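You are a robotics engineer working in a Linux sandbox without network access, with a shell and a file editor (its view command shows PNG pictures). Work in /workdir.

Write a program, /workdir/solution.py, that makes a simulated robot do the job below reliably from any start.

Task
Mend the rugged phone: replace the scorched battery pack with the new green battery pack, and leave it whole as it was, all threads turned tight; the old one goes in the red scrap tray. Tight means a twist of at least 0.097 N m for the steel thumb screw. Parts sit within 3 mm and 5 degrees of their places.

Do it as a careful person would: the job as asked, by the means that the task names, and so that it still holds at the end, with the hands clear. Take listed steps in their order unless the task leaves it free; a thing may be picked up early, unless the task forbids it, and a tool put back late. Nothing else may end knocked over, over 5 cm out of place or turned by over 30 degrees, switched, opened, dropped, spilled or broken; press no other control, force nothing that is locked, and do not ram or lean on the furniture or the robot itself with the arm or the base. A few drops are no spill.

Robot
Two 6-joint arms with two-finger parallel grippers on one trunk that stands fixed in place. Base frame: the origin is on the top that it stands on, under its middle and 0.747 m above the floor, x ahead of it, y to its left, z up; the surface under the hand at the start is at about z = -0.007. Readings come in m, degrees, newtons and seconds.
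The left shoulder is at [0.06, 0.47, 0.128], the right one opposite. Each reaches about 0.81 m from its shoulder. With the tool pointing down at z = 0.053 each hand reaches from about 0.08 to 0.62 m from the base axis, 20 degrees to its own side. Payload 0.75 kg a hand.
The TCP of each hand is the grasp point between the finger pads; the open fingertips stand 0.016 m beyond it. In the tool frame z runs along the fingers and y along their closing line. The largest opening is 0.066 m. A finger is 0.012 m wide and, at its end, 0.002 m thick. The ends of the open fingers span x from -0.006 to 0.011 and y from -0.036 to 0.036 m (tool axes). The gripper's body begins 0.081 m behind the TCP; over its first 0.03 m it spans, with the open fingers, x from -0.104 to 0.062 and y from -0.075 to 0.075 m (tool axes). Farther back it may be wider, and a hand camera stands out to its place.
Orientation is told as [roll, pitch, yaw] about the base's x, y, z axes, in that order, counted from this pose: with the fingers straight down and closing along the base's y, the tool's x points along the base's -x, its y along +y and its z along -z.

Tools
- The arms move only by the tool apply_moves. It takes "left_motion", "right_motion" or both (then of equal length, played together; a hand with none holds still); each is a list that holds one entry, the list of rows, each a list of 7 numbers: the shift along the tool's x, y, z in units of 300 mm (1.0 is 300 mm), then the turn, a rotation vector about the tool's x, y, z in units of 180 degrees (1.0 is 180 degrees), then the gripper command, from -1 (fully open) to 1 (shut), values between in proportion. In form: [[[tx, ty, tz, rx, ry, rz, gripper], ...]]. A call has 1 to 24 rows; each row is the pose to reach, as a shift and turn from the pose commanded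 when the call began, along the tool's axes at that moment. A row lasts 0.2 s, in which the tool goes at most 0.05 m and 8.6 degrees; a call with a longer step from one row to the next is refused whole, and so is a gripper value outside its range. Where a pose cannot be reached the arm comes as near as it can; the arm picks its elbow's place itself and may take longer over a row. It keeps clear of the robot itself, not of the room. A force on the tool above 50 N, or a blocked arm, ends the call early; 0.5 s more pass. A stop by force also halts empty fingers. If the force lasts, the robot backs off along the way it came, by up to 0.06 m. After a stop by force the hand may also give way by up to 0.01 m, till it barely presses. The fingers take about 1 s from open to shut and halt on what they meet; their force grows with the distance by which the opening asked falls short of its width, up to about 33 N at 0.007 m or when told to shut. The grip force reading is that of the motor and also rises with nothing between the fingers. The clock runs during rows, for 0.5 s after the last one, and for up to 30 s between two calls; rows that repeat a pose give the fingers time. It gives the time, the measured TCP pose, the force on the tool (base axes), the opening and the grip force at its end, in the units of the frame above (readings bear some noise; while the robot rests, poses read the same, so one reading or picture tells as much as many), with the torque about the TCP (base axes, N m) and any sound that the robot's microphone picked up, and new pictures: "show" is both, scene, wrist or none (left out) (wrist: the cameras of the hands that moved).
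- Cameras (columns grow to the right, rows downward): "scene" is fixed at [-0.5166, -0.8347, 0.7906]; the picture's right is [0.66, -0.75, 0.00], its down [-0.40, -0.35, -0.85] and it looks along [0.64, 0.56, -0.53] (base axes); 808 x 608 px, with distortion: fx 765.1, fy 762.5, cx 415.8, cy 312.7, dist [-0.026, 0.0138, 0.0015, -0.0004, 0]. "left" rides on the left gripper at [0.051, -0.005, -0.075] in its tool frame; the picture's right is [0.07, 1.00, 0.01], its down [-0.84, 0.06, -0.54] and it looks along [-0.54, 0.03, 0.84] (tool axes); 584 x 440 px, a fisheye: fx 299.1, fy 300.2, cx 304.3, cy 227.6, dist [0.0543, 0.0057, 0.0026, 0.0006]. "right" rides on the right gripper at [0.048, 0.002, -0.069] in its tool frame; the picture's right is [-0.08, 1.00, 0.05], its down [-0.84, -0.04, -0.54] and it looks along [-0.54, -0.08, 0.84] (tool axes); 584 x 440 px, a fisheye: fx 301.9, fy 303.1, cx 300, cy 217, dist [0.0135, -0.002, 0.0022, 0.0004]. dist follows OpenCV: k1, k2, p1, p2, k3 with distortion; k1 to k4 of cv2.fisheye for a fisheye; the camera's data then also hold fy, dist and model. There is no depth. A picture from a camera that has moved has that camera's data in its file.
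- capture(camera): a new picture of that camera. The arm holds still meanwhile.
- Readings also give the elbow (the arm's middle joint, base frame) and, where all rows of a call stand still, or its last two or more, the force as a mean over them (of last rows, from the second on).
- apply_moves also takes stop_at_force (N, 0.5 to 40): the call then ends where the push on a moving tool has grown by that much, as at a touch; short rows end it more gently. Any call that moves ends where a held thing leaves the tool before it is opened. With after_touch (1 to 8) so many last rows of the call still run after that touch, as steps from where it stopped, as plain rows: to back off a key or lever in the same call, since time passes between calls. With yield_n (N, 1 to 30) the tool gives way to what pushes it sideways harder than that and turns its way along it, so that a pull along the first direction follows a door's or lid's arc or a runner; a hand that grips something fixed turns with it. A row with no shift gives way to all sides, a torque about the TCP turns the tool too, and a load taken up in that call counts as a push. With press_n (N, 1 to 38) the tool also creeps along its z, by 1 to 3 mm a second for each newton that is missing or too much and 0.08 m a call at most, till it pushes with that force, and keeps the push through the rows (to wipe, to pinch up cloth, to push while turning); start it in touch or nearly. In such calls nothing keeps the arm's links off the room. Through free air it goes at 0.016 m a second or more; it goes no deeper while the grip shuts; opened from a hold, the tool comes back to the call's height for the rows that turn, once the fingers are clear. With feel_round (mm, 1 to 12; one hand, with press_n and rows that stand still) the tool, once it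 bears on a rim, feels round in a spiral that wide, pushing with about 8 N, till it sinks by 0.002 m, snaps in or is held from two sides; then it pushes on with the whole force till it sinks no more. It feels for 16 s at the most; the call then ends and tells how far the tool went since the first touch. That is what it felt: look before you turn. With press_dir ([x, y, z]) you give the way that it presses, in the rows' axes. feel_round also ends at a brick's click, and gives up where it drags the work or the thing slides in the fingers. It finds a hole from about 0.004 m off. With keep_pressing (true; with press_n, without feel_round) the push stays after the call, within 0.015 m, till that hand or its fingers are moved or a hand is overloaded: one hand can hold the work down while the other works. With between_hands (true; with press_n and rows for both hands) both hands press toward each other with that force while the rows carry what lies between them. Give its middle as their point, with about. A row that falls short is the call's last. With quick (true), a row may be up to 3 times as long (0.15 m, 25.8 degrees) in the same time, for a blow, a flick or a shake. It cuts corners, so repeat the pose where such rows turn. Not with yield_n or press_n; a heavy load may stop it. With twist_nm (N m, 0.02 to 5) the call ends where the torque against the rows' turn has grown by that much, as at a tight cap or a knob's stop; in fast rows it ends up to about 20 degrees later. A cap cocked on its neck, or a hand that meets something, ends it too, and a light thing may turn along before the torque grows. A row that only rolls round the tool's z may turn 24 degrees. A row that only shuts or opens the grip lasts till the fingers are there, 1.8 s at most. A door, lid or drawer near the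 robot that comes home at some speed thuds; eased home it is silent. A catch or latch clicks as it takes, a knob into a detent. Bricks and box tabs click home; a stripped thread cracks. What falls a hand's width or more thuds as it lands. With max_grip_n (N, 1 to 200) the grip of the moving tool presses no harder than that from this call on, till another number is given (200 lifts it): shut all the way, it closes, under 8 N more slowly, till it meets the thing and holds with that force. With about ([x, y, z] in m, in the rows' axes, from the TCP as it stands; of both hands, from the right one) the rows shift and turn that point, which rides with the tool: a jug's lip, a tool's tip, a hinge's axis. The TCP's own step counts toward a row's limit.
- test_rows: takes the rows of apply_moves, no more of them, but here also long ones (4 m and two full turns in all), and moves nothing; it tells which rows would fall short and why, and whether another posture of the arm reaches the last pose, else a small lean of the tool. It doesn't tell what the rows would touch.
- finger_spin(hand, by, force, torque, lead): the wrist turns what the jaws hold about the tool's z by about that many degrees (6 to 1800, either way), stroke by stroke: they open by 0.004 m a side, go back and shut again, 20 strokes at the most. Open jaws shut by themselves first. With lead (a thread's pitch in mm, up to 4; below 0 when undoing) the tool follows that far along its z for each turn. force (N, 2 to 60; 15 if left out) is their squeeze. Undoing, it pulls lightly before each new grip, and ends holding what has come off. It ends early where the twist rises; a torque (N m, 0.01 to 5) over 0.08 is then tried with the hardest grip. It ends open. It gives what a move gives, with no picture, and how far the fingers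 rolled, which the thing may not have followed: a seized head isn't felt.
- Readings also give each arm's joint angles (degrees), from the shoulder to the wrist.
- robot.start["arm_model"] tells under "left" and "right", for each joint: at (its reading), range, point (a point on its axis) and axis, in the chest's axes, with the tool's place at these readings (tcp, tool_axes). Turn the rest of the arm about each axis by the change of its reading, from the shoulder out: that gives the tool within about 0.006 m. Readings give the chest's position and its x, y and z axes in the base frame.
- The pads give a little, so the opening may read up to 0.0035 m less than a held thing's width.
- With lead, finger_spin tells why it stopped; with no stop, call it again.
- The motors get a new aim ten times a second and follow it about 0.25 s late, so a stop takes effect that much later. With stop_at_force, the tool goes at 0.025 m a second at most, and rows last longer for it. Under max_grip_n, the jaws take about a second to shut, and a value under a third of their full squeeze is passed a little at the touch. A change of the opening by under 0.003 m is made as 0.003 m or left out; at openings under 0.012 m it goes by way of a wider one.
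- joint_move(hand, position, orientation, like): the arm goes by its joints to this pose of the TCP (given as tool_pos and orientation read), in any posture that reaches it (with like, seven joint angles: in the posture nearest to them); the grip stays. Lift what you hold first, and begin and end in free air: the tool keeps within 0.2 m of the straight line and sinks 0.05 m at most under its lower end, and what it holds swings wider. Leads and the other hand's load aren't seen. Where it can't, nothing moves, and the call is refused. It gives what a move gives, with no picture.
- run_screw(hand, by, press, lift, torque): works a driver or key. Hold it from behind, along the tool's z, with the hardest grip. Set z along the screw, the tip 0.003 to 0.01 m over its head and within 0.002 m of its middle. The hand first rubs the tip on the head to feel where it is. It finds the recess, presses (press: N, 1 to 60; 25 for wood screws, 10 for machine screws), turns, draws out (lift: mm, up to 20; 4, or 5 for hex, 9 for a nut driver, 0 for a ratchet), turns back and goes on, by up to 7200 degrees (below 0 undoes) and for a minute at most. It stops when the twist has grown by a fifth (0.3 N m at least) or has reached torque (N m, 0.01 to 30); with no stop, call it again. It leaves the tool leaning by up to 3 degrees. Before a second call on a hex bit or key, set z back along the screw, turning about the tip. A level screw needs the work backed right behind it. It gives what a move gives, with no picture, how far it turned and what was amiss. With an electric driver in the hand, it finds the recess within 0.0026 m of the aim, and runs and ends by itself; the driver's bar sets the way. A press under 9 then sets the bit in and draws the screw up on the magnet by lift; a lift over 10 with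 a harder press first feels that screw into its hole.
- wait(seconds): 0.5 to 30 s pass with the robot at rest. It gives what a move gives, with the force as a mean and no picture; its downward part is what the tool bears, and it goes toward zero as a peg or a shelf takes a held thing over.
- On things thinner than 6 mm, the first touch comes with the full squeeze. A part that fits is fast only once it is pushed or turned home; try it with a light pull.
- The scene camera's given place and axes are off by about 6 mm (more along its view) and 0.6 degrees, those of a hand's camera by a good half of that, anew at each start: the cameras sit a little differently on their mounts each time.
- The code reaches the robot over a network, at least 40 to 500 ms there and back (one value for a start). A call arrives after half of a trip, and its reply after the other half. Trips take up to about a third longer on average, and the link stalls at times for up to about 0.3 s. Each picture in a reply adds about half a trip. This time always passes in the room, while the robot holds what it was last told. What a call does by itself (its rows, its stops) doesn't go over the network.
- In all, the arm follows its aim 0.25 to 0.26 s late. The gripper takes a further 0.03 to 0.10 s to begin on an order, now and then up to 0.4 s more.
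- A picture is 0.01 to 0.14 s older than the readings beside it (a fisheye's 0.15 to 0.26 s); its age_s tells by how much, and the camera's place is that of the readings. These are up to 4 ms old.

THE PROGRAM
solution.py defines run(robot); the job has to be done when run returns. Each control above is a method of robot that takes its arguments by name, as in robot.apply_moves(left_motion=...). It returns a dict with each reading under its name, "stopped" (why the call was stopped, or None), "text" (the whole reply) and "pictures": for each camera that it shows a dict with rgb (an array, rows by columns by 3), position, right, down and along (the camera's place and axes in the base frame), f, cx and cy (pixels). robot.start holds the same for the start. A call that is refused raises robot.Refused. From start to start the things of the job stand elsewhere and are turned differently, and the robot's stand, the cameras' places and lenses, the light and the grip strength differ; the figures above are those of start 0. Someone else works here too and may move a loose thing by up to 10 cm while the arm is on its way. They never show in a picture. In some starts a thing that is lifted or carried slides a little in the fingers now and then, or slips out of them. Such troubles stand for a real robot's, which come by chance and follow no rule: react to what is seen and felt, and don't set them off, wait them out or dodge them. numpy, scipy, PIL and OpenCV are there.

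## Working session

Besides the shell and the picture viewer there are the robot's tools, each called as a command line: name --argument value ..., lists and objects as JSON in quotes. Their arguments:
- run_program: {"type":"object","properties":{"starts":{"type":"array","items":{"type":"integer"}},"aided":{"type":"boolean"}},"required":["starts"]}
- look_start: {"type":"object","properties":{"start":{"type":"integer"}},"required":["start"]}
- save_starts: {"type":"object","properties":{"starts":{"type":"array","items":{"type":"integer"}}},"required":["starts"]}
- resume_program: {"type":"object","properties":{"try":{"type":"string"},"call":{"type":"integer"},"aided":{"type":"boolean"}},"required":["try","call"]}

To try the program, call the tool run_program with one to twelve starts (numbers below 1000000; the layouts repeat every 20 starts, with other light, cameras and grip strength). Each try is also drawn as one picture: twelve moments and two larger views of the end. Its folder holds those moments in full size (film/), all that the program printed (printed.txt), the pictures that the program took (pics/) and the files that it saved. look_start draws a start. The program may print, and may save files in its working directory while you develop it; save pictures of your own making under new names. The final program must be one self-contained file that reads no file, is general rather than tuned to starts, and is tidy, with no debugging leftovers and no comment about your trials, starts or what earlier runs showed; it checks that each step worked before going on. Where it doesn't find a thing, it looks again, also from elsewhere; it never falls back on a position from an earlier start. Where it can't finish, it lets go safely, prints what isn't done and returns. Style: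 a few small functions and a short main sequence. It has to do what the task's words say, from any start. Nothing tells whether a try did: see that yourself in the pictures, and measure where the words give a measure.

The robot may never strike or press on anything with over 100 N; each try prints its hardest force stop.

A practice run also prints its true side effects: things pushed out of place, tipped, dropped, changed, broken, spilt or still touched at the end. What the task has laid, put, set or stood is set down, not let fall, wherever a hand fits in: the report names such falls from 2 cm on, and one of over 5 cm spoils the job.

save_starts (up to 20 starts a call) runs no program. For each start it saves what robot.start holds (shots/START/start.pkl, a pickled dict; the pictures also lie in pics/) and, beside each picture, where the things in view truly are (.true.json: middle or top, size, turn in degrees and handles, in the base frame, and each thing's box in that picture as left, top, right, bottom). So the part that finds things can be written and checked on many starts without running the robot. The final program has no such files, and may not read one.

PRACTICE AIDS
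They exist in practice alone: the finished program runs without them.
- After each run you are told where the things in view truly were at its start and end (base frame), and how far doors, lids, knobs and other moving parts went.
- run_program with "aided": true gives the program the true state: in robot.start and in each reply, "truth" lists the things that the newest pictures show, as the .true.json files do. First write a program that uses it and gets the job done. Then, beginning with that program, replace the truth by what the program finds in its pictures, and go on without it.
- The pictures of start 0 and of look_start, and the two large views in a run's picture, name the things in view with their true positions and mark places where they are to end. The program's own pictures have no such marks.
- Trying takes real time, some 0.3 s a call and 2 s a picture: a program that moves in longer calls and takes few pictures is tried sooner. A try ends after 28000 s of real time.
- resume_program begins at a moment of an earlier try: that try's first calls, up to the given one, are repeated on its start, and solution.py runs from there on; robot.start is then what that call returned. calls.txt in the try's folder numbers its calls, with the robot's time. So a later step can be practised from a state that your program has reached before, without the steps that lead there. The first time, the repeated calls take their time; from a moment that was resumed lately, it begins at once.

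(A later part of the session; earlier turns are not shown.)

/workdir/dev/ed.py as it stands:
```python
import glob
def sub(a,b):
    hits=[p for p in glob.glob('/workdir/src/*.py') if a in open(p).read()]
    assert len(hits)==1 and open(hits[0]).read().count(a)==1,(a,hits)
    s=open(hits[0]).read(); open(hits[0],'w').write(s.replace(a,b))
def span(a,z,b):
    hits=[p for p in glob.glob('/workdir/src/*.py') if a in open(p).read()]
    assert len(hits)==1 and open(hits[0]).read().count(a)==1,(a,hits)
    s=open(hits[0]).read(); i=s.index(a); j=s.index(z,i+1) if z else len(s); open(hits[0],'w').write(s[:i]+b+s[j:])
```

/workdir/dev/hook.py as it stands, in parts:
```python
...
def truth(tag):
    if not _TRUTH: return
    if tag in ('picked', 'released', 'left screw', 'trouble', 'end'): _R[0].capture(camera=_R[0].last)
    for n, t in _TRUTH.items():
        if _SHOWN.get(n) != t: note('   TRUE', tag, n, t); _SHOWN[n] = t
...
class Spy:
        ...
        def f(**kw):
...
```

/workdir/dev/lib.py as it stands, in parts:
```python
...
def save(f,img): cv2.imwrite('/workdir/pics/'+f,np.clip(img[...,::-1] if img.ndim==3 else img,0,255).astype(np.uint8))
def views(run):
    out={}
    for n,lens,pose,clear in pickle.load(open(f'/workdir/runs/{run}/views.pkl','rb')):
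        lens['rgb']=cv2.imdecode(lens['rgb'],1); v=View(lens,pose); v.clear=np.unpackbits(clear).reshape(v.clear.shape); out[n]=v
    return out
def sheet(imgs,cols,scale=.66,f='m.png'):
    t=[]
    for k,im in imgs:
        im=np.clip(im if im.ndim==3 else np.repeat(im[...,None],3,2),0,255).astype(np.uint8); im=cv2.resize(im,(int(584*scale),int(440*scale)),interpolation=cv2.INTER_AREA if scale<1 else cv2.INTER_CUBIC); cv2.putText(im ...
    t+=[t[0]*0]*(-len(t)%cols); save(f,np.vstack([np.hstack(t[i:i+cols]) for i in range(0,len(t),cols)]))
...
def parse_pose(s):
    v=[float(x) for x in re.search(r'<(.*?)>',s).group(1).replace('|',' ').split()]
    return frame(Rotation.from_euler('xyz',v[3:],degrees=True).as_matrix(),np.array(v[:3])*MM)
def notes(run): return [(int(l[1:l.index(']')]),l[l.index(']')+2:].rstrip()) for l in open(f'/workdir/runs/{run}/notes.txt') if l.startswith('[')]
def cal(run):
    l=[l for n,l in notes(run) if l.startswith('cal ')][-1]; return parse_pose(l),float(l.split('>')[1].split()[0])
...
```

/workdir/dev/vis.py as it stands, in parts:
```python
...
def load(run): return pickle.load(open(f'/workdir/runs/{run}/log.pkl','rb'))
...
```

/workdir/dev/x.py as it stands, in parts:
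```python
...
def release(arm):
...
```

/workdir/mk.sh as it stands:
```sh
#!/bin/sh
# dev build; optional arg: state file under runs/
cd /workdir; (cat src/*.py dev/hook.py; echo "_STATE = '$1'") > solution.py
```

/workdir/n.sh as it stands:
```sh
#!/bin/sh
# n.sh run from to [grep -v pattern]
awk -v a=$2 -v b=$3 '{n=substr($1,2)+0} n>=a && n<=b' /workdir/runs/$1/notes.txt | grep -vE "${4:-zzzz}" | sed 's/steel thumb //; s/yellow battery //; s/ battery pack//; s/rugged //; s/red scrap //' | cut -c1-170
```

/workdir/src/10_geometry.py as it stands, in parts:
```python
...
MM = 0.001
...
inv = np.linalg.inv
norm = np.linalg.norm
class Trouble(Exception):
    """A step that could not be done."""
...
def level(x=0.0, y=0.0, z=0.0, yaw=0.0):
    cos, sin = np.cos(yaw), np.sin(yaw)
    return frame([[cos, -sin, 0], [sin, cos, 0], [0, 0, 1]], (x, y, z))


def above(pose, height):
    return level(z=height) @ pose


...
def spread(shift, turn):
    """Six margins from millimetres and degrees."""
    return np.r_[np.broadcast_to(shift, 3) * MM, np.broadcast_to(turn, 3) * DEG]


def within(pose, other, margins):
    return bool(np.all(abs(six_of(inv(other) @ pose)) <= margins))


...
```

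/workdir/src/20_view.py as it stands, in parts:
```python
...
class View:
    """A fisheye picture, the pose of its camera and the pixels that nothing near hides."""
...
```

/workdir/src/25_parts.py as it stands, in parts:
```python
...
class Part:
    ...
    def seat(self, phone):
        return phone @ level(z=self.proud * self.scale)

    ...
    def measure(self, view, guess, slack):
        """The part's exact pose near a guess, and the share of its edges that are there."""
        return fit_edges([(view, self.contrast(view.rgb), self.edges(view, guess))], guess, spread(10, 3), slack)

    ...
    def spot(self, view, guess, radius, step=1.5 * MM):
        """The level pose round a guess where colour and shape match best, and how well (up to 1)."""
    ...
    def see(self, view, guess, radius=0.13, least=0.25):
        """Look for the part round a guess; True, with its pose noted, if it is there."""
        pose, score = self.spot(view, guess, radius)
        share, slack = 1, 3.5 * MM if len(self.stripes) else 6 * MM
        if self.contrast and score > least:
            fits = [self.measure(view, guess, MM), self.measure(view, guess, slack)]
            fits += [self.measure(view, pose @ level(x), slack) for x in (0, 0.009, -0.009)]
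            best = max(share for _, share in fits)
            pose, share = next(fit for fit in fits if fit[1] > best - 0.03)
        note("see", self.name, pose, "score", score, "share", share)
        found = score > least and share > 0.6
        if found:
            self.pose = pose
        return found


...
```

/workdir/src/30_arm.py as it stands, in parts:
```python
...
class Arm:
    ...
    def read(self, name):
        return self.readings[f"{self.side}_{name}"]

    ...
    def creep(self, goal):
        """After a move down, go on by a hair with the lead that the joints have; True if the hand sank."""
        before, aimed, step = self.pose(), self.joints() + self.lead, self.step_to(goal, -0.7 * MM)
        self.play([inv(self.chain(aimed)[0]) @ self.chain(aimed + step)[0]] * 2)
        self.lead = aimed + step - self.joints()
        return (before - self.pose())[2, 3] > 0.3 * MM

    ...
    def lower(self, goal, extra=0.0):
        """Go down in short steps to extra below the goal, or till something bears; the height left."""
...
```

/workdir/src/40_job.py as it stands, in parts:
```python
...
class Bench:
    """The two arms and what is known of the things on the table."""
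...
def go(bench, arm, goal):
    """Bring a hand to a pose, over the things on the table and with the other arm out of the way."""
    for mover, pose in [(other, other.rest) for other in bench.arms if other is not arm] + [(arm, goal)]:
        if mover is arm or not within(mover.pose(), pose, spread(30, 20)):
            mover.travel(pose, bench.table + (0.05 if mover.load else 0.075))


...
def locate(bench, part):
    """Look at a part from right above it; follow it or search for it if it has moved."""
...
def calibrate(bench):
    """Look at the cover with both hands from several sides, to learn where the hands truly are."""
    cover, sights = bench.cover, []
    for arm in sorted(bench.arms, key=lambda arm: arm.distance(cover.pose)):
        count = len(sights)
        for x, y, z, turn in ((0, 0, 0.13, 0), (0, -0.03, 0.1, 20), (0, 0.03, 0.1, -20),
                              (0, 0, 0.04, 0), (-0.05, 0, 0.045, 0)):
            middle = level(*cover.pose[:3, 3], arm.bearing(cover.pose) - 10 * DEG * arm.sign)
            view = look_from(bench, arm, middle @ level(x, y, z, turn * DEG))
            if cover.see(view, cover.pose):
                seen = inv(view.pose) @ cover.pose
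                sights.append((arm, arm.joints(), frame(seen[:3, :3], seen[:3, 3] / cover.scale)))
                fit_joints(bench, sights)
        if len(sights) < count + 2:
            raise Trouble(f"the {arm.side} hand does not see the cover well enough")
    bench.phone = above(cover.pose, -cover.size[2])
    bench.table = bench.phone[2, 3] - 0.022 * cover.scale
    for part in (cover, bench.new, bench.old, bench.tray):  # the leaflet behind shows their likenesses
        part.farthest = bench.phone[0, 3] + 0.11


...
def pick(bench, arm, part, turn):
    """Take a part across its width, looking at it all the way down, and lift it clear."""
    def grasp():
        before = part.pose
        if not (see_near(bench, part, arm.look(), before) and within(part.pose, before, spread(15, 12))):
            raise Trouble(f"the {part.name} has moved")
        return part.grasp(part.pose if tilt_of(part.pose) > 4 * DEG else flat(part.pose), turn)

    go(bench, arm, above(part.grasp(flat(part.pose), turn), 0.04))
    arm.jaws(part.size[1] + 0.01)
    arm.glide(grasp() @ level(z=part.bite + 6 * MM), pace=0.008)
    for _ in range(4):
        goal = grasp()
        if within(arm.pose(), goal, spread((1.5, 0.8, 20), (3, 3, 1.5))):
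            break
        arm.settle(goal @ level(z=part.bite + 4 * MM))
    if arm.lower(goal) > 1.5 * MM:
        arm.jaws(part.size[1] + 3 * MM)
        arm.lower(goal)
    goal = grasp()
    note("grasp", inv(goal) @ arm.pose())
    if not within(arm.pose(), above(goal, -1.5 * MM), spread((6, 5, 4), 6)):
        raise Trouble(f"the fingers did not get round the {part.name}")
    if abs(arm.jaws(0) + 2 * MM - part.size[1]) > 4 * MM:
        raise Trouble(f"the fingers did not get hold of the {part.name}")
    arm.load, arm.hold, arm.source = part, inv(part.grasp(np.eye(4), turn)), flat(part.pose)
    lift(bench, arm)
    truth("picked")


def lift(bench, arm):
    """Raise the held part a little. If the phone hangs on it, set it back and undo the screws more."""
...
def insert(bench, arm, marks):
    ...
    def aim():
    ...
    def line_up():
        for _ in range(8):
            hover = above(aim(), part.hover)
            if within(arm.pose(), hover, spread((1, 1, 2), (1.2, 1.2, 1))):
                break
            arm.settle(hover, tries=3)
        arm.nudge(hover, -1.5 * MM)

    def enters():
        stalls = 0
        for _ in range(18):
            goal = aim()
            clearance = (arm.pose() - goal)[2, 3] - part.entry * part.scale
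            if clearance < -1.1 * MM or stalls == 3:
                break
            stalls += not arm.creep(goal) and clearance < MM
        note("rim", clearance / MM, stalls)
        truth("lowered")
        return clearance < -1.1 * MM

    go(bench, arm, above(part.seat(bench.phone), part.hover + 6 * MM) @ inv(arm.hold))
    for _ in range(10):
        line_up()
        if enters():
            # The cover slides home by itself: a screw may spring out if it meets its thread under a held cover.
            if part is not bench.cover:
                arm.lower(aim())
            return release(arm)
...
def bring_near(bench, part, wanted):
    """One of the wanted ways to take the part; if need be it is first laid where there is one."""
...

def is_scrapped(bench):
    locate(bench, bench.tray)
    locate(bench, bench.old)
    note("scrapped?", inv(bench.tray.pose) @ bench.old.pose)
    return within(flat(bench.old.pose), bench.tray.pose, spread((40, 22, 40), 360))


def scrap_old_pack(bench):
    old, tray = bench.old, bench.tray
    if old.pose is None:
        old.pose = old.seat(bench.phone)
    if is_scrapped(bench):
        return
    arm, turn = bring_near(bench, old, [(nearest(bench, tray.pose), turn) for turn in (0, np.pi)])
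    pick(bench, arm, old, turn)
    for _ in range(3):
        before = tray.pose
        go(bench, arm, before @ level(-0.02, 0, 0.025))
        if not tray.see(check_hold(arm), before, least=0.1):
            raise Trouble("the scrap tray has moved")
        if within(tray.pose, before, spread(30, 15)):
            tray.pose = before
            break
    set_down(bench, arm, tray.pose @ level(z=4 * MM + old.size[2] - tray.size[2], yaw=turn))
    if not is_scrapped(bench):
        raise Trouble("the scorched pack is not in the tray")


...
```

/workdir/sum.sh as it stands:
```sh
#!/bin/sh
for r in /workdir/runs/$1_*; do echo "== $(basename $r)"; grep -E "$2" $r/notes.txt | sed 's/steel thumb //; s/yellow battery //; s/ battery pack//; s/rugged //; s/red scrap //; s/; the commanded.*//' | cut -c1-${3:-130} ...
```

View /workdir/pics/m.png

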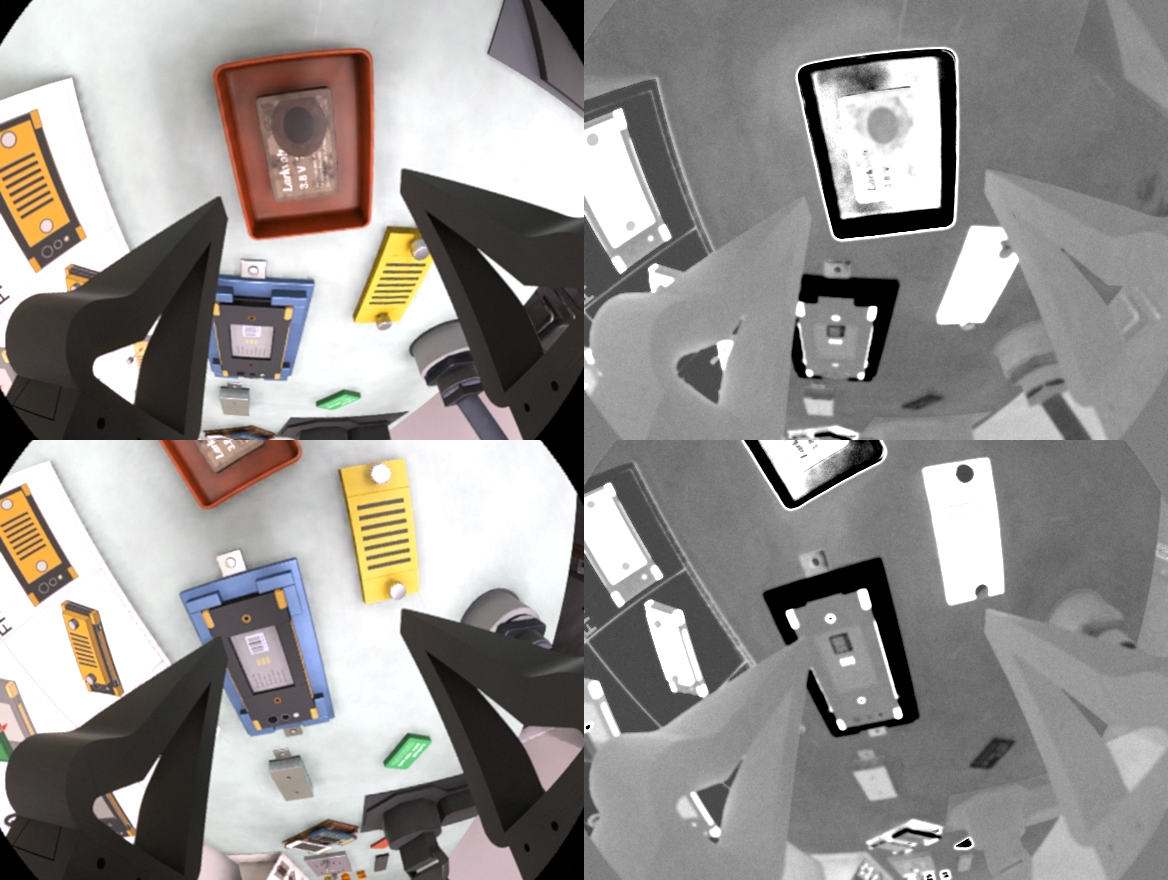

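```bash
cd /workdir && cat dev/reg.py; cat > dev/tray2.py <<'E'
exec(open('/workdir/dev/lib.py').read())
from multiprocessing import Pool
def note(*a): pass
def job(run):
    try: N=notes(run); V=views(run); sc=cal(run)[1]
    except Exception as e: return []
    out=[]; tray=None; b=Bench(_Rb); old=b.old; old.scale=sc
    for i,(n,l) in enumerate(N):
        if l.startswith('see scrap') and float(l.split('score')[1].split()[0])>.25: tray=parse_pose(l); tn=n
        if l.startswith('scrapped?') and tn in V and n in V:
            inside=norm(parse_pose(l)[:2,3])<.05
            for k in {tn,n} if inside else {tn}:
                v=V[k]; g=above(tray,-0.012)
                pose,score=old.spot(v,g,0.04); r=[]
                for c in (brownness,greenness):
                    old.contrast=c
                    p,s=max([old.measure(v,pose@level(x),6*MM) for x in (0,.009,-.009)],key=lambda f:f[1]); r+=[s,(p-g)[2,3]/MM]
                out.append((run,k,inside,score,*r))
    return out
runs=[d.split('/')[-1] for d in sorted(glob.glob('/workdir/runs/0[234]*_*')) if int(d.split('/')[-1][:3]) in (28,31,38,39,42,43)]
R=sum(Pool(4).map(job,runs),[])
for ins in (0,1):
    A=np.array([r[3:] for r in R if r[2]==ins]); print(ins,len(A)); print(np.percentile(A,[0,5,25,50,75,95,100],axis=0).round(2))
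for r in R:
    if r[2] and (r[3]<.3 or r[6]<.7): print(r[0],r[1],np.round(r[3:],2))
E
OMP_NUM_THREADS=1 python dev/tray2.py
```

```text
exec(open('dev/lib.py').read())
import os, collections
np.set_printoptions(precision=2,floatmode='fixed',sign=' ')
B=Bench(_Rb); P={p.name:p for p in (B.cover,B.new,B.old,B.tray)}
D=collections.defaultdict(list); last=[None]
def note(*a): last[0]=a
rng=np.random.default_rng(0)
for run in sorted(os.path.basename(r) for k in sys.argv[1].split(',') for r in glob.glob(f'runs/{k}_*')):
    V=views(run); cov,scale=cal(run); B.cover.scale=B.new.scale=B.old.scale=scale
    for n,l in notes(run):
        if not l.startswith('see ') or n not in V: continue
        name=l[4:l.index('<')].strip(); sc,sh=float(l.split()[-3]),float(l.split()[-1])
        pose=parse_pose(l)
        if run=='022_start10' and n>361:
            if n not in (362,366,408): continue
            pose=above(cov,-.003)
        elif sc<.26 or sh<.6: continue
        if name in('cover','new pack') and rng.random()>.25: continue
        part=P[name]; v=V[n]
        ok=part.see(v,flat(pose)@level(.008,-.008,0,.1)); a=last[0]
        e=six_of(inv(pose)@a[2]); e[5]=wrap(2*e[5])/2
        v.hide(part.corners(pose)); x,y=pose[:2,3]
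        fp,fs=part.spot(v,pose,.13)
        D[name].append((a[4],a[6],sc,sh,norm(e[:2])/MM,fs))
        if not ok or a[4]<.3 and "tray" not in name or norm(e[:2])>3*MM: print(run,n,name,np.array(D[name][-1]))
for k,a in D.items():
    print(k,len(a),'score share oldscore oldshare err false')
    for q in (0,5,50,95,100): print('   ',q,np.percentile(a,q,axis=0))
Still running in the background as job /tmp/bash_jobs.1000/71093d05e470 (pid 9485).
```

```bash
cd /workdir; J=/tmp/bash_jobs.1000/71093d05e470; cat $J/rc 2>/dev/null; tail -n +28 $J/stdout | head -50; cat $J/stderr | tail -5; nproc; free -g | head -2; ps aux --sort=-%cpu | head -6 | cut -c1-130
```

```text
    for q in (0,5,50,95,100): print('   ',q,np.percentile(a,q,axis=0))
2
               total        used        free      shared  buff/cache   available
Mem:               3           0           3           0           0           3
USER       PID %CPU %MEM    VSZ   RSS TTY      STAT START   TIME COMMAND
root         1  0.6  0.3  66200 13660 ?        S<Ll Jan04   4:17 /process_api --firecracker-init --addr 0.0.0.0:2024 --max-ws-buff
```

```bash
cd /workdir && kill -- -$(cat /tmp/bash_jobs.1000/71093d05e470/pid); python - <<'E'
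s=open('dev/lib.py').read()
i=s.index('def views(run):'); j=s.index('def sheet(')
s=s[:i]+'''class views(dict):
    def __init__(s,run): super().__init__({r[0]:r[1:] for r in pickle.load(open(f'/workdir/runs/{run}/views.pkl','rb'))})
    def __getitem__(s,n):
        lens,pose,clear=dict.__getitem__(s,n); v=View({**lens,'rgb':cv2.imdecode(lens['rgb'],1)},pose); v.clear=np.unpackbits(clear).reshape(v.clear.shape); return v
'''+s[j:]
open('dev/lib.py','w').write(s)
E
sed -i 's/Pool(4).map(job,runs)/map(job,runs)/' dev/tray2.py; time OMP_NUM_THREADS=1 timeout 500 python dev/tray2.py
```

```text
0 46
[[  0.     0.19 -33.68   0.    -5.36]
 [  0.     0.23 -31.2    0.    -3.21]
 [  0.     0.28 -15.14   0.04  -0.23]
 [  0.     0.31  -0.77   0.06   0.  ]
 [  0.     0.38   6.21   0.21   1.19]
 [  0.02   0.63  36.25   0.25   5.85]
 [  0.04   0.66  38.23   0.44  10.45]]
1 84
[[  0.31   0.32  -0.84   0.57 -26.85]
 [  0.35   0.6    0.43   0.6  -22.85]
 [  0.5    0.75   2.39   0.99  -1.39]
 [  0.6    0.91   3.94   1.    -0.16]
 [  0.69   0.99   5.99   1.     1.  ]
 [  0.72   1.     9.22   1.     1.77]
 [  0.76   1.    35.65   1.     2.35]]
043_start206 341 [  0.37   0.65   5.71   0.57 -24.51]
043_start206 348 [  0.37   0.69   5.     0.59 -22.35]
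043_start206 385 [  0.33   0.32   9.34   0.59 -22.86]
043_start206 395 [  0.32   0.74   7.42   0.57 -25.03]
043_start206 405 [  0.31   0.72   7.77   0.62 -26.55]
043_start206 413 [  0.36   0.34   9.95   0.6  -22.77]
043_start206 415 [  0.31   0.63   8.43   0.6  -26.85]
real	0m20.457s
user	0m17.647s
sys	0m2.013s
```

```bash
cd /workdir && cat > /tmp/e.py <<'E'
exec(open('/workdir/dev/ed.py').read())
span('''    def enters():''','''        lift(bench, arm)
    raise Trouble(f"the {part.name} does not go''','''    def enters():
        stalls = 0
        for _ in range(18):
            goal = aim()
            clearance = (arm.pose() - goal)[2, 3] - part.entry * part.scale
            if clearance < -0.55 * MM or stalls == 3:
                break
            stalls += not arm.creep(goal) and clearance < MM
        note("rim", clearance / MM, stalls)
        truth("lowered")
        return clearance < -0.55 * MM

    go(bench, arm, above(part.seat(bench.phone), part.hover + 6 * MM) @ inv(arm.hold))
    for _ in range(10):
        line_up()
        # The cover slides home by itself: a screw that meets its thread under a held cover may spring out.
        if enters() and (part is bench.cover or arm.lower(aim()) < 2.5 * MM):
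            return release(arm)
''')
span('def is_scrapped(bench):','''    arm, turn = bring_near(bench, old,''','''def is_scrapped(bench):
    view = locate(bench, bench.tray)
    pose, score = bench.old.spot(view, above(bench.tray.pose, -0.012), 0.06)
    note("scrapped?", inv(bench.tray.pose) @ pose, score)
    return score > 0.2 and within(pose, bench.tray.pose, spread((40, 22, 40), 360))


def scrap_old_pack(bench):
    old, tray = bench.old, bench.tray
    if is_scrapped(bench):
        return
    locate(bench, old)
''')
sub('''    bench.table = bench.phone[2, 3] - 0.022 * cover.scale
''','''    bench.table, bench.old.pose = bench.phone[2, 3] - 0.022 * cover.scale, bench.old.seat(bench.phone)
''')
sub('''        found = score > least and share > 0.6
''','''        # A bare outline also fits a larger thing, but at a wrong height.
        found = score > least and share > 0.6 and (len(self.stripes) > 0 or abs(pose - guess)[2, 3] < 0.03)
''')
E
python /tmp/e.py && ./mk.sh && python -c "import solution"
```

```text
(no output)
```

run_program --starts '[300,301,302,304,305,307,310,311,312,313,314,317]' --aided true

```text
start 300: the program ran to its end; ended at 1469 s after 778 calls; force stops 0; side effects: none; picture: runs/044_start300/film.png
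truly, at the start (base frame, m): new green battery pack middle [0.296, 0.003, -0.001], turned -43.0 degrees; yellow battery cover middle [0.327, -0.174, 0.02], turned -95.0 degrees; steel thumb screw middle [0.331, -0.122, 0.023], turned 157.0 degrees; steel thumb screw middle [0.322, -0.225, 0.024], turned -164.0 degrees; red scrap tray top [0.287, -0.411, -0.003], turned -88.0 degrees; screenless blue phone middle [0.412, 0.459, 0.014], turned -137.0 degrees; ribbed parts rest middle [0.446, 0.423, 0.001], turned -137.0 degrees; new white screen middle [0.476, 0.39, 0.011], turned -137.0 degrees; red press pad middle [0.292, 0.616, -0.002], turned -87.0 degrees; red scrap tray middle [0.287, -0.411, 0.007], turned -88.0 degrees; leaflet middle [0.485, -0.27, 0.123], turned -98.0 degrees; leaflet middle [0.655, 0.663, 0.123], turned -95.0 degrees; rugged phone middle [0.328, -0.162, 0.008], turned -95.0 degrees; black pressure bar middle [0.287, 0.81, -0.002], turned -97.0 degrees
truly, at the end (base frame, m): yellow battery cover middle [0.326, -0.173, 0.02], turned -95.0 degrees; steel thumb screw middle [0.331, -0.122, 0.022], turned 116.0 degrees; steel thumb screw middle [0.322, -0.225, 0.022], turned 172.0 degrees; scorched battery pack middle [0.291, -0.412, 0.003], turned -91.0 degrees; red scrap tray top [0.289, -0.41, -0.003], turned -89.0 degrees; red scrap tray middle [0.289, -0.41, 0.007], turned -89.0 degrees; screenless blue phone middle [0.412, 0.459, 0.014], turned -137.0 degrees; leaflet middle [0.485, -0.27, 0.123], turned -98.0 degrees; ribbed parts rest middle [0.446, 0.423, 0.001], turned -137.0 degrees; rugged phone middle [0.328, -0.162, 0.008], turned -95.0 degrees; new white screen middle [0.476, 0.39, 0.011], turned -137.0 degrees; red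 press pad middle [0.292, 0.616, -0.002], turned -87.0 degrees
The phone is mended.

start 301: the program ran to its end; ended at 1326 s after 730 calls; force stops 0; side effects: none; picture: runs/044_start301/film.png
truly, at the start (base frame, m): new green battery pack middle [0.211, 0.09, 0.003], turned -54.0 degrees; yellow battery cover middle [0.286, -0.124, 0.025], turned -91.0 degrees; steel thumb screw middle [0.287, -0.069, 0.028], turned -91.0 degrees; steel thumb screw middle [0.285, -0.178, 0.028], turned -140.0 degrees; red scrap tray top [0.253, -0.356, 0.0], turned -93.0 degrees; rugged phone middle [0.286, -0.111, 0.012], turned -91.0 degrees; leaflet middle [0.514, -0.038, 0.12], turned -91.0 degrees; red scrap tray middle [0.253, -0.356, 0.01], turned -93.0 degrees
truly, at the end (base frame, m): yellow battery cover middle [0.285, -0.123, 0.025], turned -91.0 degrees; steel thumb screw middle [0.288, -0.069, 0.028], turned -69.0 degrees; steel thumb screw middle [0.285, -0.179, 0.028], turned -127.0 degrees; scorched battery pack middle [0.257, -0.354, 0.006], turned -90.0 degrees; red scrap tray top [0.253, -0.356, 0.0], turned -93.0 degrees; red scrap tray middle [0.253, -0.356, 0.01], turned -93.0 degrees; screenless blue phone middle [0.305, 0.512, 0.018], turned -106.0 degrees; ribbed parts rest middle [0.35, 0.499, 0.005], turned -106.0 degrees; new white screen middle [0.391, 0.487, 0.015], turned -106.0 degrees; rugged phone middle [0.286, -0.112, 0.012], turned -91.0 degrees; red press pad middle [0.174, 0.656, 0.002], turned -63.0 degrees; leaflet middle [0.514, -0.038, 0.12], turned -91.0 degrees
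The phone is mended.

start 302: the program ran to its end; ended at 1542 s after 862 calls; force stops 0; side effects: none; picture: runs/044_start302/film.png
truly, at the start (base frame, m): new green battery pack middle [0.228, 0.104, 0.006], turned 67.0 degrees; yellow battery cover middle [0.367, -0.034, 0.028], turned -94.0 degrees; steel thumb screw middle [0.371, 0.022, 0.032], turned 110.0 degrees; steel thumb screw middle [0.363, -0.089, 0.031], turned -94.0 degrees; red scrap tray top [0.344, -0.254, 0.003], turned -107.0 degrees; rugged phone middle [0.368, -0.021, 0.015], turned -94.0 degrees; red scrap tray middle [0.344, -0.254, 0.014], turned -107.0 degrees; leaflet middle [0.593, -0.113, 0.138], turned -92.0 degrees; screenless blue phone middle [0.356, 0.498, 0.021], turned -83.0 degrees
truly, at the end (base frame, m): yellow battery cover middle [0.367, -0.033, 0.028], turned -94.0 degrees; steel thumb screw middle [0.371, 0.021, 0.031], turned 134.0 degrees; steel thumb screw middle [0.362, -0.09, 0.031], turned -171.0 degrees; scorched battery pack middle [0.345, -0.253, 0.01], turned -105.0 degrees; red scrap tray top [0.344, -0.254, 0.003], turned -107.0 degrees; red scrap tray middle [0.344, -0.254, 0.014], turned -107.0 degrees; screenless blue phone middle [0.356, 0.498, 0.021], turned -83.0 degrees; ribbed parts rest middle [0.407, 0.504, 0.008], turned -83.0 degrees; new white screen middle [0.452, 0.51, 0.019], turned -83.0 degrees; rugged phone middle [0.368, -0.021, 0.015], turned -94.0 degrees; leaflet middle [0.593, -0.113, 0.138], turned -92.0 degrees
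Trouble: the new pack has moved
Trouble: stopped in row 11 (left hand): the held thing left the tool; the commanded pose is now the measured one
Trouble: stopped in row 6 (left hand): the held thing left the tool; the commanded pose is now the measured one
The phone is mended.

start 304: the program ran to its end; ended at 1283 s after 764 calls; force stops 0; side effects: none; picture: runs/044_start304/film.png
truly, at the start (base frame, m): new green battery pack middle [0.173, 0.112, 0.003], turned 85.0 degrees; yellow battery cover middle [0.332, -0.151, 0.023], turned -91.0 degrees; steel thumb screw middle [0.333, -0.101, 0.026], turned -86.0 degrees; steel thumb screw middle [0.331, -0.201, 0.026], turned -91.0 degrees; red scrap tray top [0.294, -0.381, 0.001], turned -73.0 degrees; screenless blue phone middle [0.358, 0.413, 0.019], turned -84.0 degrees; new white screen middle [0.46, 0.423, 0.016], turned -84.0 degrees; ribbed parts rest middle [0.412, 0.418, 0.006], turned -84.0 degrees; red press pad middle [0.197, 0.561, 0.002], turned -54.0 degrees; red scrap tray middle [0.294, -0.381, 0.012], turned -73.0 degrees; leaflet middle [0.601, 0.706, 0.135], turned -91.0 degrees; rugged phone middle [0.332, -0.139, 0.011], turned -91.0 degrees; leaflet middle [0.575, -0.083, 0.135], turned -90.0 degrees; black pressure bar middle [0.225, 0.828, 0.002], turned -93.0 degrees
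truly, at the end (base frame, m): yellow battery cover middle [0.331, -0.151, 0.023], turned -92.0 degrees; steel thumb screw middle [0.333, -0.101, 0.026], turned 122.0 degrees; steel thumb screw middle [0.33, -0.201, 0.026], turned 119.0 degrees; scorched battery pack middle [0.305, -0.404, 0.007], turned 18.0 degrees; red scrap tray top [0.294, -0.381, 0.001], turned -73.0 degrees; red scrap tray middle [0.294, -0.381, 0.012], turned -73.0 degrees; screenless blue phone middle [0.358, 0.413, 0.019], turned -84.0 degrees; ribbed parts rest middle [0.412, 0.418, 0.006], turned -84.0 degrees; new white screen middle [0.46, 0.423, 0.016], turned -84.0 degrees; red press pad middle [0.197, 0.561, 0.002], turned -54.0 degrees; rugged phone middle [0.332, -0.14, 0.011], turned -91.0 degrees; leaflet middle [0.575, -0.083, 0.135], turned -90.0 degrees
Trouble: stopped in row 3 (right hand): the held thing left the tool; the commanded pose is now the measured one
Trouble: stopped in row 2 (right hand): the held thing left the tool; the commanded pose is now the measured one
The phone is mended.

start 305: the program ran to its end; ended at 1294 s after 754 calls; force stops 0; side effects: none; picture: runs/044_start305/film.png
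truly, at the start (base frame, m): new green battery pack middle [0.29, 0.102, -0.002], turned -100.0 degrees; yellow battery cover middle [0.371, -0.096, 0.019], turned -87.0 degrees; steel thumb screw middle [0.368, -0.044, 0.022], turned 32.0 degrees; steel thumb screw middle [0.374, -0.148, 0.022], turned -87.0 degrees; red scrap tray top [0.372, -0.325, -0.004], turned -97.0 degrees; rugged phone middle [0.37, -0.084, 0.007], turned -87.0 degrees; leaflet middle [0.568, 0.052, 0.135], turned -81.0 degrees; red scrap tray middle [0.372, -0.325, 0.006], turned -97.0 degrees
truly, at the end (base frame, m): yellow battery cover middle [0.37, -0.096, 0.019], turned -87.0 degrees; steel thumb screw middle [0.368, -0.044, 0.022], turned -18.0 degrees; steel thumb screw middle [0.373, -0.148, 0.022], turned -118.0 degrees; scorched battery pack middle [0.378, -0.323, 0.002], turned 82.0 degrees; red scrap tray top [0.375, -0.324, -0.004], turned -97.0 degrees; red scrap tray middle [0.375, -0.324, 0.006], turned -97.0 degrees; screenless blue phone middle [0.327, 0.563, 0.014], turned -109.0 degrees; ribbed parts rest middle [0.371, 0.548, 0.001], turned -109.0 degrees; new white screen middle [0.411, 0.535, 0.012], turned -109.0 degrees; red press pad middle [0.238, 0.609, -0.003], turned -109.0 degrees; rugged phone middle [0.37, -0.085, 0.007], turned -87.0 degrees
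Trouble: the new pack does not sit right
The phone is mended.

start 307: the program ran to its end; ended at 1255 s after 698 calls; force stops 0; side effects: none; picture: runs/044_start307/film.png
truly, at the start (base frame, m): new green battery pack middle [0.251, 0.21, 0.006], turned -147.0 degrees; yellow battery cover middle [0.339, -0.025, 0.027], turned -93.0 degrees; steel thumb screw middle [0.341, 0.027, 0.03], turned -93.0 degrees; steel thumb screw middle [0.336, -0.078, 0.031], turned 168.0 degrees; red scrap tray top [0.329, -0.236, 0.003], turned -87.0 degrees; red scrap tray middle [0.329, -0.236, 0.014], turned -87.0 degrees; rugged phone middle [0.339, -0.013, 0.014], turned -93.0 degrees; leaflet middle [0.538, -0.113, 0.136], turned -86.0 degrees; screenless blue phone middle [0.349, 0.487, 0.023], turned -58.0 degrees
truly, at the end (base frame, m): yellow battery cover middle [0.339, -0.026, 0.027], turned -93.0 degrees; steel thumb screw middle [0.341, 0.027, 0.03], turned -8.0 degrees; steel thumb screw middle [0.336, -0.078, 0.03], turned -108.0 degrees; scorched battery pack middle [0.329, -0.233, 0.009], turned -86.0 degrees; red scrap tray top [0.329, -0.236, 0.003], turned -87.0 degrees; screenless blue phone middle [0.349, 0.487, 0.023], turned -58.0 degrees; red scrap tray middle [0.329, -0.236, 0.014], turned -87.0 degrees; ribbed parts rest middle [0.395, 0.515, 0.009], turned -58.0 degrees; new white screen middle [0.436, 0.54, 0.02], turned -58.0 degrees; leaflet middle [0.538, -0.113, 0.136], turned -86.0 degrees; rugged phone middle [0.339, -0.013, 0.014], turned -93.0 degrees
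Trouble: the new pack has moved
The phone is mended.

start 310: the program ran to its end; ended at 1352 s after 760 calls; force stops 0; side effects: none; picture: runs/044_start310/film.png
truly, at the start (base frame, m): new green battery pack middle [0.156, 0.209, -0.003], turned 137.0 degrees; yellow battery cover middle [0.241, -0.019, 0.02], turned -96.0 degrees; steel thumb screw middle [0.248, 0.038, 0.025], turned 132.0 degrees; steel thumb screw middle [0.235, -0.076, 0.023], turned -96.0 degrees; red scrap tray top [0.182, -0.237, -0.005], turned -98.0 degrees; leaflet middle [0.44, 0.006, 0.128], turned -96.0 degrees; rugged phone middle [0.243, -0.006, 0.007], turned -96.0 degrees; red scrap tray middle [0.182, -0.237, 0.005], turned -98.0 degrees
truly, at the end (base frame, m): yellow battery cover middle [0.242, -0.018, 0.02], turned -97.0 degrees; steel thumb screw middle [0.248, 0.038, 0.023], turned -98.0 degrees; steel thumb screw middle [0.234, -0.076, 0.023], turned 77.0 degrees; scorched battery pack middle [0.182, -0.235, 0.001], turned -99.0 degrees; red scrap tray top [0.182, -0.237, -0.005], turned -98.0 degrees; red scrap tray middle [0.182, -0.237, 0.005], turned -98.0 degrees; new white screen middle [0.298, 0.53, 0.011], turned -146.0 degrees; ribbed parts rest middle [0.273, 0.567, 0.0], turned -146.0 degrees; screenless blue phone middle [0.245, 0.608, 0.013], turned -146.0 degrees; rugged phone middle [0.243, -0.006, 0.007], turned -97.0 degrees; leaflet middle [0.44, 0.006, 0.128], turned -96.0 degrees; red press pad middle [0.214, 0.719, -0.004], turned -136.0 degrees
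Trouble: stopped in row 7 (right hand): the held thing left the tool; the commanded pose is now the measured one
Trouble: the phone still hung on the scorched pack
The phone is mended.

start 311: the program ran to its end; ended at 1329 s after 678 calls; force stops 0; side effects: none; picture: runs/044_start311/film.png
truly, at the start (base frame, m): new green battery pack middle [0.056, 0.266, 0.005], turned -137.0 degrees; yellow battery cover middle [0.243, -0.006, 0.027], turned -95.0 degrees; steel thumb screw middle [0.247, 0.047, 0.03], turned -95.0 degrees; steel thumb screw middle [0.238, -0.06, 0.03], turned -136.0 degrees; red scrap tray top [0.209, -0.238, 0.003], turned -85.0 degrees; leaflet middle [0.46, 0.022, 0.136], turned -93.0 degrees; rugged phone middle [0.244, 0.006, 0.014], turned -95.0 degrees; red scrap tray middle [0.209, -0.238, 0.014], turned -85.0 degrees
truly, at the end (base frame, m): yellow battery cover middle [0.242, -0.006, 0.027], turned -95.0 degrees; steel thumb screw middle [0.248, 0.047, 0.03], turned -103.0 degrees; steel thumb screw middle [0.238, -0.06, 0.03], turned -159.0 degrees; scorched battery pack middle [0.205, -0.239, 0.009], turned 98.0 degrees; red scrap tray top [0.209, -0.238, 0.003], turned -85.0 degrees; red scrap tray middle [0.209, -0.238, 0.014], turned -85.0 degrees; screenless blue phone middle [0.32, 0.542, 0.02], turned -54.0 degrees; ribbed parts rest middle [0.359, 0.571, 0.008], turned -54.0 degrees; new white screen middle [0.395, 0.597, 0.018], turned -54.0 degrees; rugged phone middle [0.244, 0.006, 0.014], turned -95.0 degrees; leaflet middle [0.46, 0.022, 0.136], turned -93.0 degrees
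The phone is mended.

start 312: the program ran to its end; ended at 1356 s after 737 calls; force stops 0; side effects: none; picture: runs/044_start312/film.png
truly, at the start (base frame, m): new green battery pack middle [0.149, 0.221, -0.001], turned 134.0 degrees; yellow battery cover middle [0.328, 0.062, 0.021], turned -93.0 degrees; steel thumb screw middle [0.331, 0.117, 0.025], turned 167.0 degrees; steel thumb screw middle [0.325, 0.008, 0.024], turned 67.0 degrees; red scrap tray top [0.279, -0.181, -0.004], turned -75.0 degrees; rugged phone middle [0.329, 0.075, 0.008], turned -93.0 degrees; red scrap tray middle [0.279, -0.181, 0.007], turned -75.0 degrees; leaflet middle [0.529, 0.074, 0.118], turned -82.0 degrees
truly, at the end (base frame, m): yellow battery cover middle [0.328, 0.062, 0.021], turned -93.0 degrees; steel thumb screw middle [0.331, 0.117, 0.024], turned -128.0 degrees; steel thumb screw middle [0.324, 0.008, 0.024], turned 97.0 degrees; scorched battery pack middle [0.28, -0.178, 0.003], turned -74.0 degrees; red scrap tray top [0.28, -0.18, -0.004], turned -75.0 degrees; red scrap tray middle [0.28, -0.18, 0.007], turned -75.0 degrees; screenless blue phone middle [0.302, 0.64, 0.014], turned -76.0 degrees; rugged phone middle [0.329, 0.075, 0.008], turned -94.0 degrees; ribbed parts rest middle [0.355, 0.653, 0.001], turned -76.0 degrees; new white screen middle [0.402, 0.666, 0.011], turned -76.0 degrees; leaflet middle [0.529, 0.074, 0.118], turned -82.0 degrees
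The phone is mended.

start 313: the program ran to its end; ended at 1281 s after 726 calls; force stops 0; side effects: none; picture: runs/044_start313/film.png
truly, at the start (base frame, m): new green battery pack middle [0.222, -0.038, -0.003], turned -156.0 degrees; yellow battery cover middle [0.346, -0.101, 0.019], turned -96.0 degrees; steel thumb screw middle [0.351, -0.047, 0.022], turned -96.0 degrees; steel thumb screw middle [0.341, -0.154, 0.023], turned -21.0 degrees; red scrap tray top [0.302, -0.336, -0.005], turned -96.0 degrees; rugged phone middle [0.347, -0.088, 0.007], turned -96.0 degrees; leaflet middle [0.536, 0.017, 0.122], turned -90.0 degrees; red scrap tray middle [0.302, -0.336, 0.006], turned -96.0 degrees
truly, at the end (base frame, m): yellow battery cover middle [0.346, -0.101, 0.019], turned -95.0 degrees; steel thumb screw middle [0.352, -0.047, 0.022], turned -104.0 degrees; steel thumb screw middle [0.341, -0.154, 0.022], turned -32.0 degrees; scorched battery pack middle [0.305, -0.333, 0.001], turned -94.0 degrees; red scrap tray top [0.302, -0.336, -0.005], turned -96.0 degrees; red scrap tray middle [0.302, -0.336, 0.006], turned -96.0 degrees; screenless blue phone middle [0.343, 0.417, 0.012], turned -43.0 degrees; ribbed parts rest middle [0.377, 0.453, 0.0], turned -43.0 degrees; new white screen middle [0.407, 0.485, 0.01], turned -43.0 degrees; rugged phone middle [0.347, -0.088, 0.007], turned -96.0 degrees; red press pad middle [0.309, 0.7, -0.004], turned -43.0 degrees
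Trouble: stopped in row 5 (right hand): the held thing left the tool; the commanded pose is now the measured one
The phone is mended.

start 314: the program ran to its end; ended at 1190 s after 710 calls; force stops 0; side effects: none; picture: runs/044_start314/film.png
truly, at the start (base frame, m): new green battery pack middle [0.26, 0.118, 0.002], turned -14.0 degrees; yellow battery cover middle [0.337, -0.033, 0.022], turned -92.0 degrees; steel thumb screw middle [0.338, 0.018, 0.025], turned -92.0 degrees; steel thumb screw middle [0.335, -0.083, 0.025], turned -92.0 degrees; red scrap tray top [0.325, -0.256, 0.0], turned -79.0 degrees; red scrap tray middle [0.325, -0.256, 0.011], turned -79.0 degrees; rugged phone middle [0.337, -0.021, 0.01], turned -92.0 degrees; leaflet middle [0.536, 0.073, 0.127], turned -90.0 degrees
truly, at the end (base frame, m): yellow battery cover middle [0.337, -0.032, 0.022], turned -92.0 degrees; steel thumb screw middle [0.339, 0.018, 0.025], turned -135.0 degrees; steel thumb screw middle [0.335, -0.083, 0.025], turned -116.0 degrees; scorched battery pack middle [0.329, -0.254, 0.006], turned -78.0 degrees; red scrap tray top [0.325, -0.256, 0.0], turned -79.0 degrees; red scrap tray middle [0.325, -0.256, 0.011], turned -79.0 degrees; screenless blue phone middle [0.361, 0.484, 0.019], turned -61.0 degrees; ribbed parts rest middle [0.402, 0.507, 0.005], turned -61.0 degrees; new white screen middle [0.44, 0.528, 0.016], turned -61.0 degrees; rugged phone middle [0.337, -0.021, 0.01], turned -92.0 degrees; leaflet middle [0.536, 0.073, 0.127], turned -90.0 degrees; red press pad middle [0.22, 0.735, 0.001], turned -51.0 degrees
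The phone is mended.

start 317: the program ran to its end; ended at 1154 s after 709 calls; force stops 0; side effects: none; picture: runs/044_start317/film.png
truly, at the start (base frame, m): new green battery pack middle [0.14, 0.258, 0.0], turned 109.0 degrees; yellow battery cover middle [0.24, 0.003, 0.02], turned -89.0 degrees; steel thumb screw middle [0.239, 0.052, 0.022], turned -89.0 degrees; steel thumb screw middle [0.241, -0.046, 0.023], turned -135.0 degrees; red scrap tray top [0.237, -0.225, -0.002], turned -94.0 degrees; leaflet middle [0.413, 0.011, 0.122], turned -87.0 degrees; red scrap tray middle [0.237, -0.225, 0.008], turned -94.0 degrees; rugged phone middle [0.24, 0.014, 0.008], turned -89.0 degrees; new white screen middle [0.295, 0.55, 0.014], turned -126.0 degrees
truly, at the end (base frame, m): yellow battery cover middle [0.24, 0.003, 0.02], turned -89.0 degrees; steel thumb screw middle [0.239, 0.052, 0.022], turned 20.0 degrees; steel thumb screw middle [0.241, -0.047, 0.022], turned -13.0 degrees; scorched battery pack middle [0.238, -0.225, 0.003], turned -93.0 degrees; red scrap tray top [0.236, -0.225, -0.002], turned -94.0 degrees; red scrap tray middle [0.236, -0.225, 0.008], turned -94.0 degrees; new white screen middle [0.295, 0.55, 0.014], turned -126.0 degrees; ribbed parts rest middle [0.256, 0.579, 0.003], turned -126.0 degrees; screenless blue phone middle [0.212, 0.611, 0.016], turned -126.0 degrees; rugged phone middle [0.24, 0.014, 0.008], turned -89.0 degrees; leaflet middle [0.413, 0.011, 0.122], turned -87.0 degrees
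The phone is mended.
```

```bash
cd /workdir; ./sum.sh 044 'TROUBLE| rim ' 70 | tr '\n' ' ' | sed 's/== /\n/g; s/the held thing left the tool/slip/g'; echo; n=$(grep TROUBLE runs/044_start305/notes.txt | head -1 | tr -d '[]' | cut -d' ' -f1); ./n.sh 044_start305 $((n-22)) $((n+12)) 'hold|see new.*share 1'
```

```text
044_start300 [434] rim -1.074 0 [495] rim -0.6116 2 
044_start301 [420] rim -0.596 0 [479] rim -0.6723 0 
044_start302 [444] TROUBLE the new pack has moved [502] rim -0.8725 0 [569] rim -2.093 1 [722] TROUBLE stopped in row 11 (left hand): the held thing left the t [745] TROUBLE stopped in row 6 (left hand): the held thing left the to 
044_start304 [418] TROUBLE stopped in row 3 (right hand): the held thing left the t [455] TROUBLE stopped in row 2 (right hand): the held thing left the t [509] rim -0.7916 0 [580] rim -0.6776 0 
044_start305 [432] rim -1.474 1 [445] TROUBLE the new pack does not sit right [500] rim 0.06938 3 [528] rim -1.397 0 
044_start307 [336] TROUBLE the new pack has moved [390] rim -2.178 0 [457] rim 0.8102 3 [488] rim -1.344 1 
044_start310 [340] TROUBLE stopped in row 7 (right hand): the held thing left the t [384] TROUBLE the phone still hung on the scorched pack [484] rim -1.37 0 [549] rim -0.6388 1 
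044_start311 [400] rim -2.538 1 [471] rim -0.7745 2 
044_start312 [440] rim -1.121 0 [508] rim -0.4566 3 [534] rim -1.12 0 
044_start313 [282] TROUBLE stopped in row 5 (right hand): the held thing left the t [425] rim -0.8951 1 [486] rim -0.02225 3 [511] rim -0.02434 3 [551] rim -0.7874 0 
044_start314 [417] rim 2.448 3 [443] rim -1.219 2 [507] rim -0.571 2 
044_start317 [403] rim -1.208 2 [477] rim -0.1648 3 [505] rim -1.231 0 
[424] aim <-0.3 0.5 7.9|-0.4 0.3 -0.2> 0.8763
[426] see new pack <375.7 -95.0 26.8|-0.4 0.4 92.8> score 0.7848 share 0.9888
[426] aim <-0.7 0.9 5.1|-0.2 0.5 -0.2> 0.886
[428] see new pack <376.6 -94.4 26.1|-0.7 -0.0 93.2> score 0.783 share 0.9775
[428] aim <0.4 -0.3 4.3|-0.4 0.2 0.2> 0.8625
[430] see new pack <377.3 -94.7 25.9|-1.0 0.2 92.8> score 0.7818 share 0.9888
[430] aim <-0.2 -1.2 4.1|-0.8 0.4 -0.2> 0.8673
[432] aim <-0.1 1.0 2.5|-0.2 0.2 -0.2> 0.8751
[432] rim -1.474 1
[432]    TRUE lowered new green [(0.37, -0.097, 0.019, -87.0, 0)]
[433] aim <-0.5 1.1 2.5|0.0 0.3 -0.3> 0.8712
[434]   lower <-0.5 -0.6 1.2|-0.4 0.3 -0.2> [1.1, 0.9, 2.0]
[435]   lower <-0.5 -0.5 1.1|-0.4 0.3 -0.2> [0.1, 0.6, 4.5]
[436]   lower <-0.5 -0.5 1.1|-0.4 0.3 -0.2> [0.5, 0.3, 6.1]
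[437]   lower <-0.5 -0.5 1.0|-0.4 0.3 -0.2> [0.6, 0.6, 8.9]
[442]    TRUE released new green [(0.371, -0.097, 0.015, -87.0, 0)]
[445] ink 7.874 -0.6516
[445] phone <376.9 -95.0 13.1|-0.5 -0.1 93.0> 0.9946
[445] seated? <-1.8 -0.3 2.3|0.2 0.2 0.0>
[445] TROUBLE the new pack does not sit right
[450] ink 8.252 -0.8339
[450] phone <376.9 -95.1 12.9|-0.5 -0.1 93.0> 0.9946
[450] seated? <-1.8 -0.3 2.1|0.1 -0.2 -0.0>
[450] === next ['put the cover on'] t 768.1
[452] see cover <237.7 -214.0 1.4|-0.3 -0.1 92.5> score 0.7153 share 0.9852
[454] see cover <237.8 -213.8 1.5|-0.3 0.0 92.5> score 0.7203 share 0.9831
[456] ink 8.571 -1.064
[456] phone <376.8 -94.9 13.0|-0.5 -0.0 93.0> 0.9946
[456] seated? <-1.8 -0.3 2.0|-0.1 -0.2 0.0>
```

```bash
cd /workdir && n=$(grep TROUBLE runs/044_start310/notes.txt | head -1 | tr -d '[]' | cut -d' ' -f1); ./n.sh 044_start310 $((n-3)) $((n+70)) 'hold|lower|see ' | head -30;  n=$(grep TROUBLE runs/044_start304/notes.txt | head -1 | tr -d '[]' | cut -d' ' -f1); ./n.sh 044_start304 $((n-3)) $((n+20)) 'hold|lower' | head -20
```

```text
[338]    TRUE picked scorched [(0.241, -0.019, 0.029, -97.0, 0)]
[340] TEXT ['stopped in row 7 (right hand): the held thing left the tool; the commanded pose is now the measured one'] F 1.825
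[340] TROUBLE stopped in row 7 (right hand): the held thing left the tool; the commanded pose is now the measured one
[341]    TRUE trouble scorched [(0.218, -0.122, 0.012, -79.0, 22)]
[348] scrapped? <-6.7 -49.4 -12.0|0.0 0.0 32.0> 0.01273
[372] grasp <-0.4 0.6 -1.8|0.1 -1.1 0.3>
[377] lift 0.008158 [0.45 2.02]
[384]    TRUE released scorched [(0.217, -0.122, 0.012, -79.0, 22)]
[384] TROUBLE the phone still hung on the scorched pack
[390] scrapped? <-6.5 -50.9 -12.0|0.0 0.0 32.0> 0.01296
[407] grasp <1.0 -0.1 -0.4|0.2 -1.8 0.0>
[418] TEXT ['stopped in row 3 (right hand): the held thing left the tool; the commanded pose is now the measured one'] F 1.407
[418] TROUBLE stopped in row 3 (right hand): the held thing left the tool; the commanded pose is now the measured one
[419]    TRUE trouble new green [(0.189, -0.003, 0.003, -179.0, 0)]
[427] see new pack <184.0 -3.0 6.8|0.7 -6.8 0.2> score 0.8804 share 0.9732
[427] ink 9.181 -4.404
[430] phone <331.3 -150.3 17.6|-0.1 -0.2 88.9> 0.982
[432] phone <331.3 -150.2 17.7|-0.2 -0.2 88.9> 0.9286
[434] phone <331.4 -149.9 18.0|-0.2 -0.2 88.9> 0.9216
```

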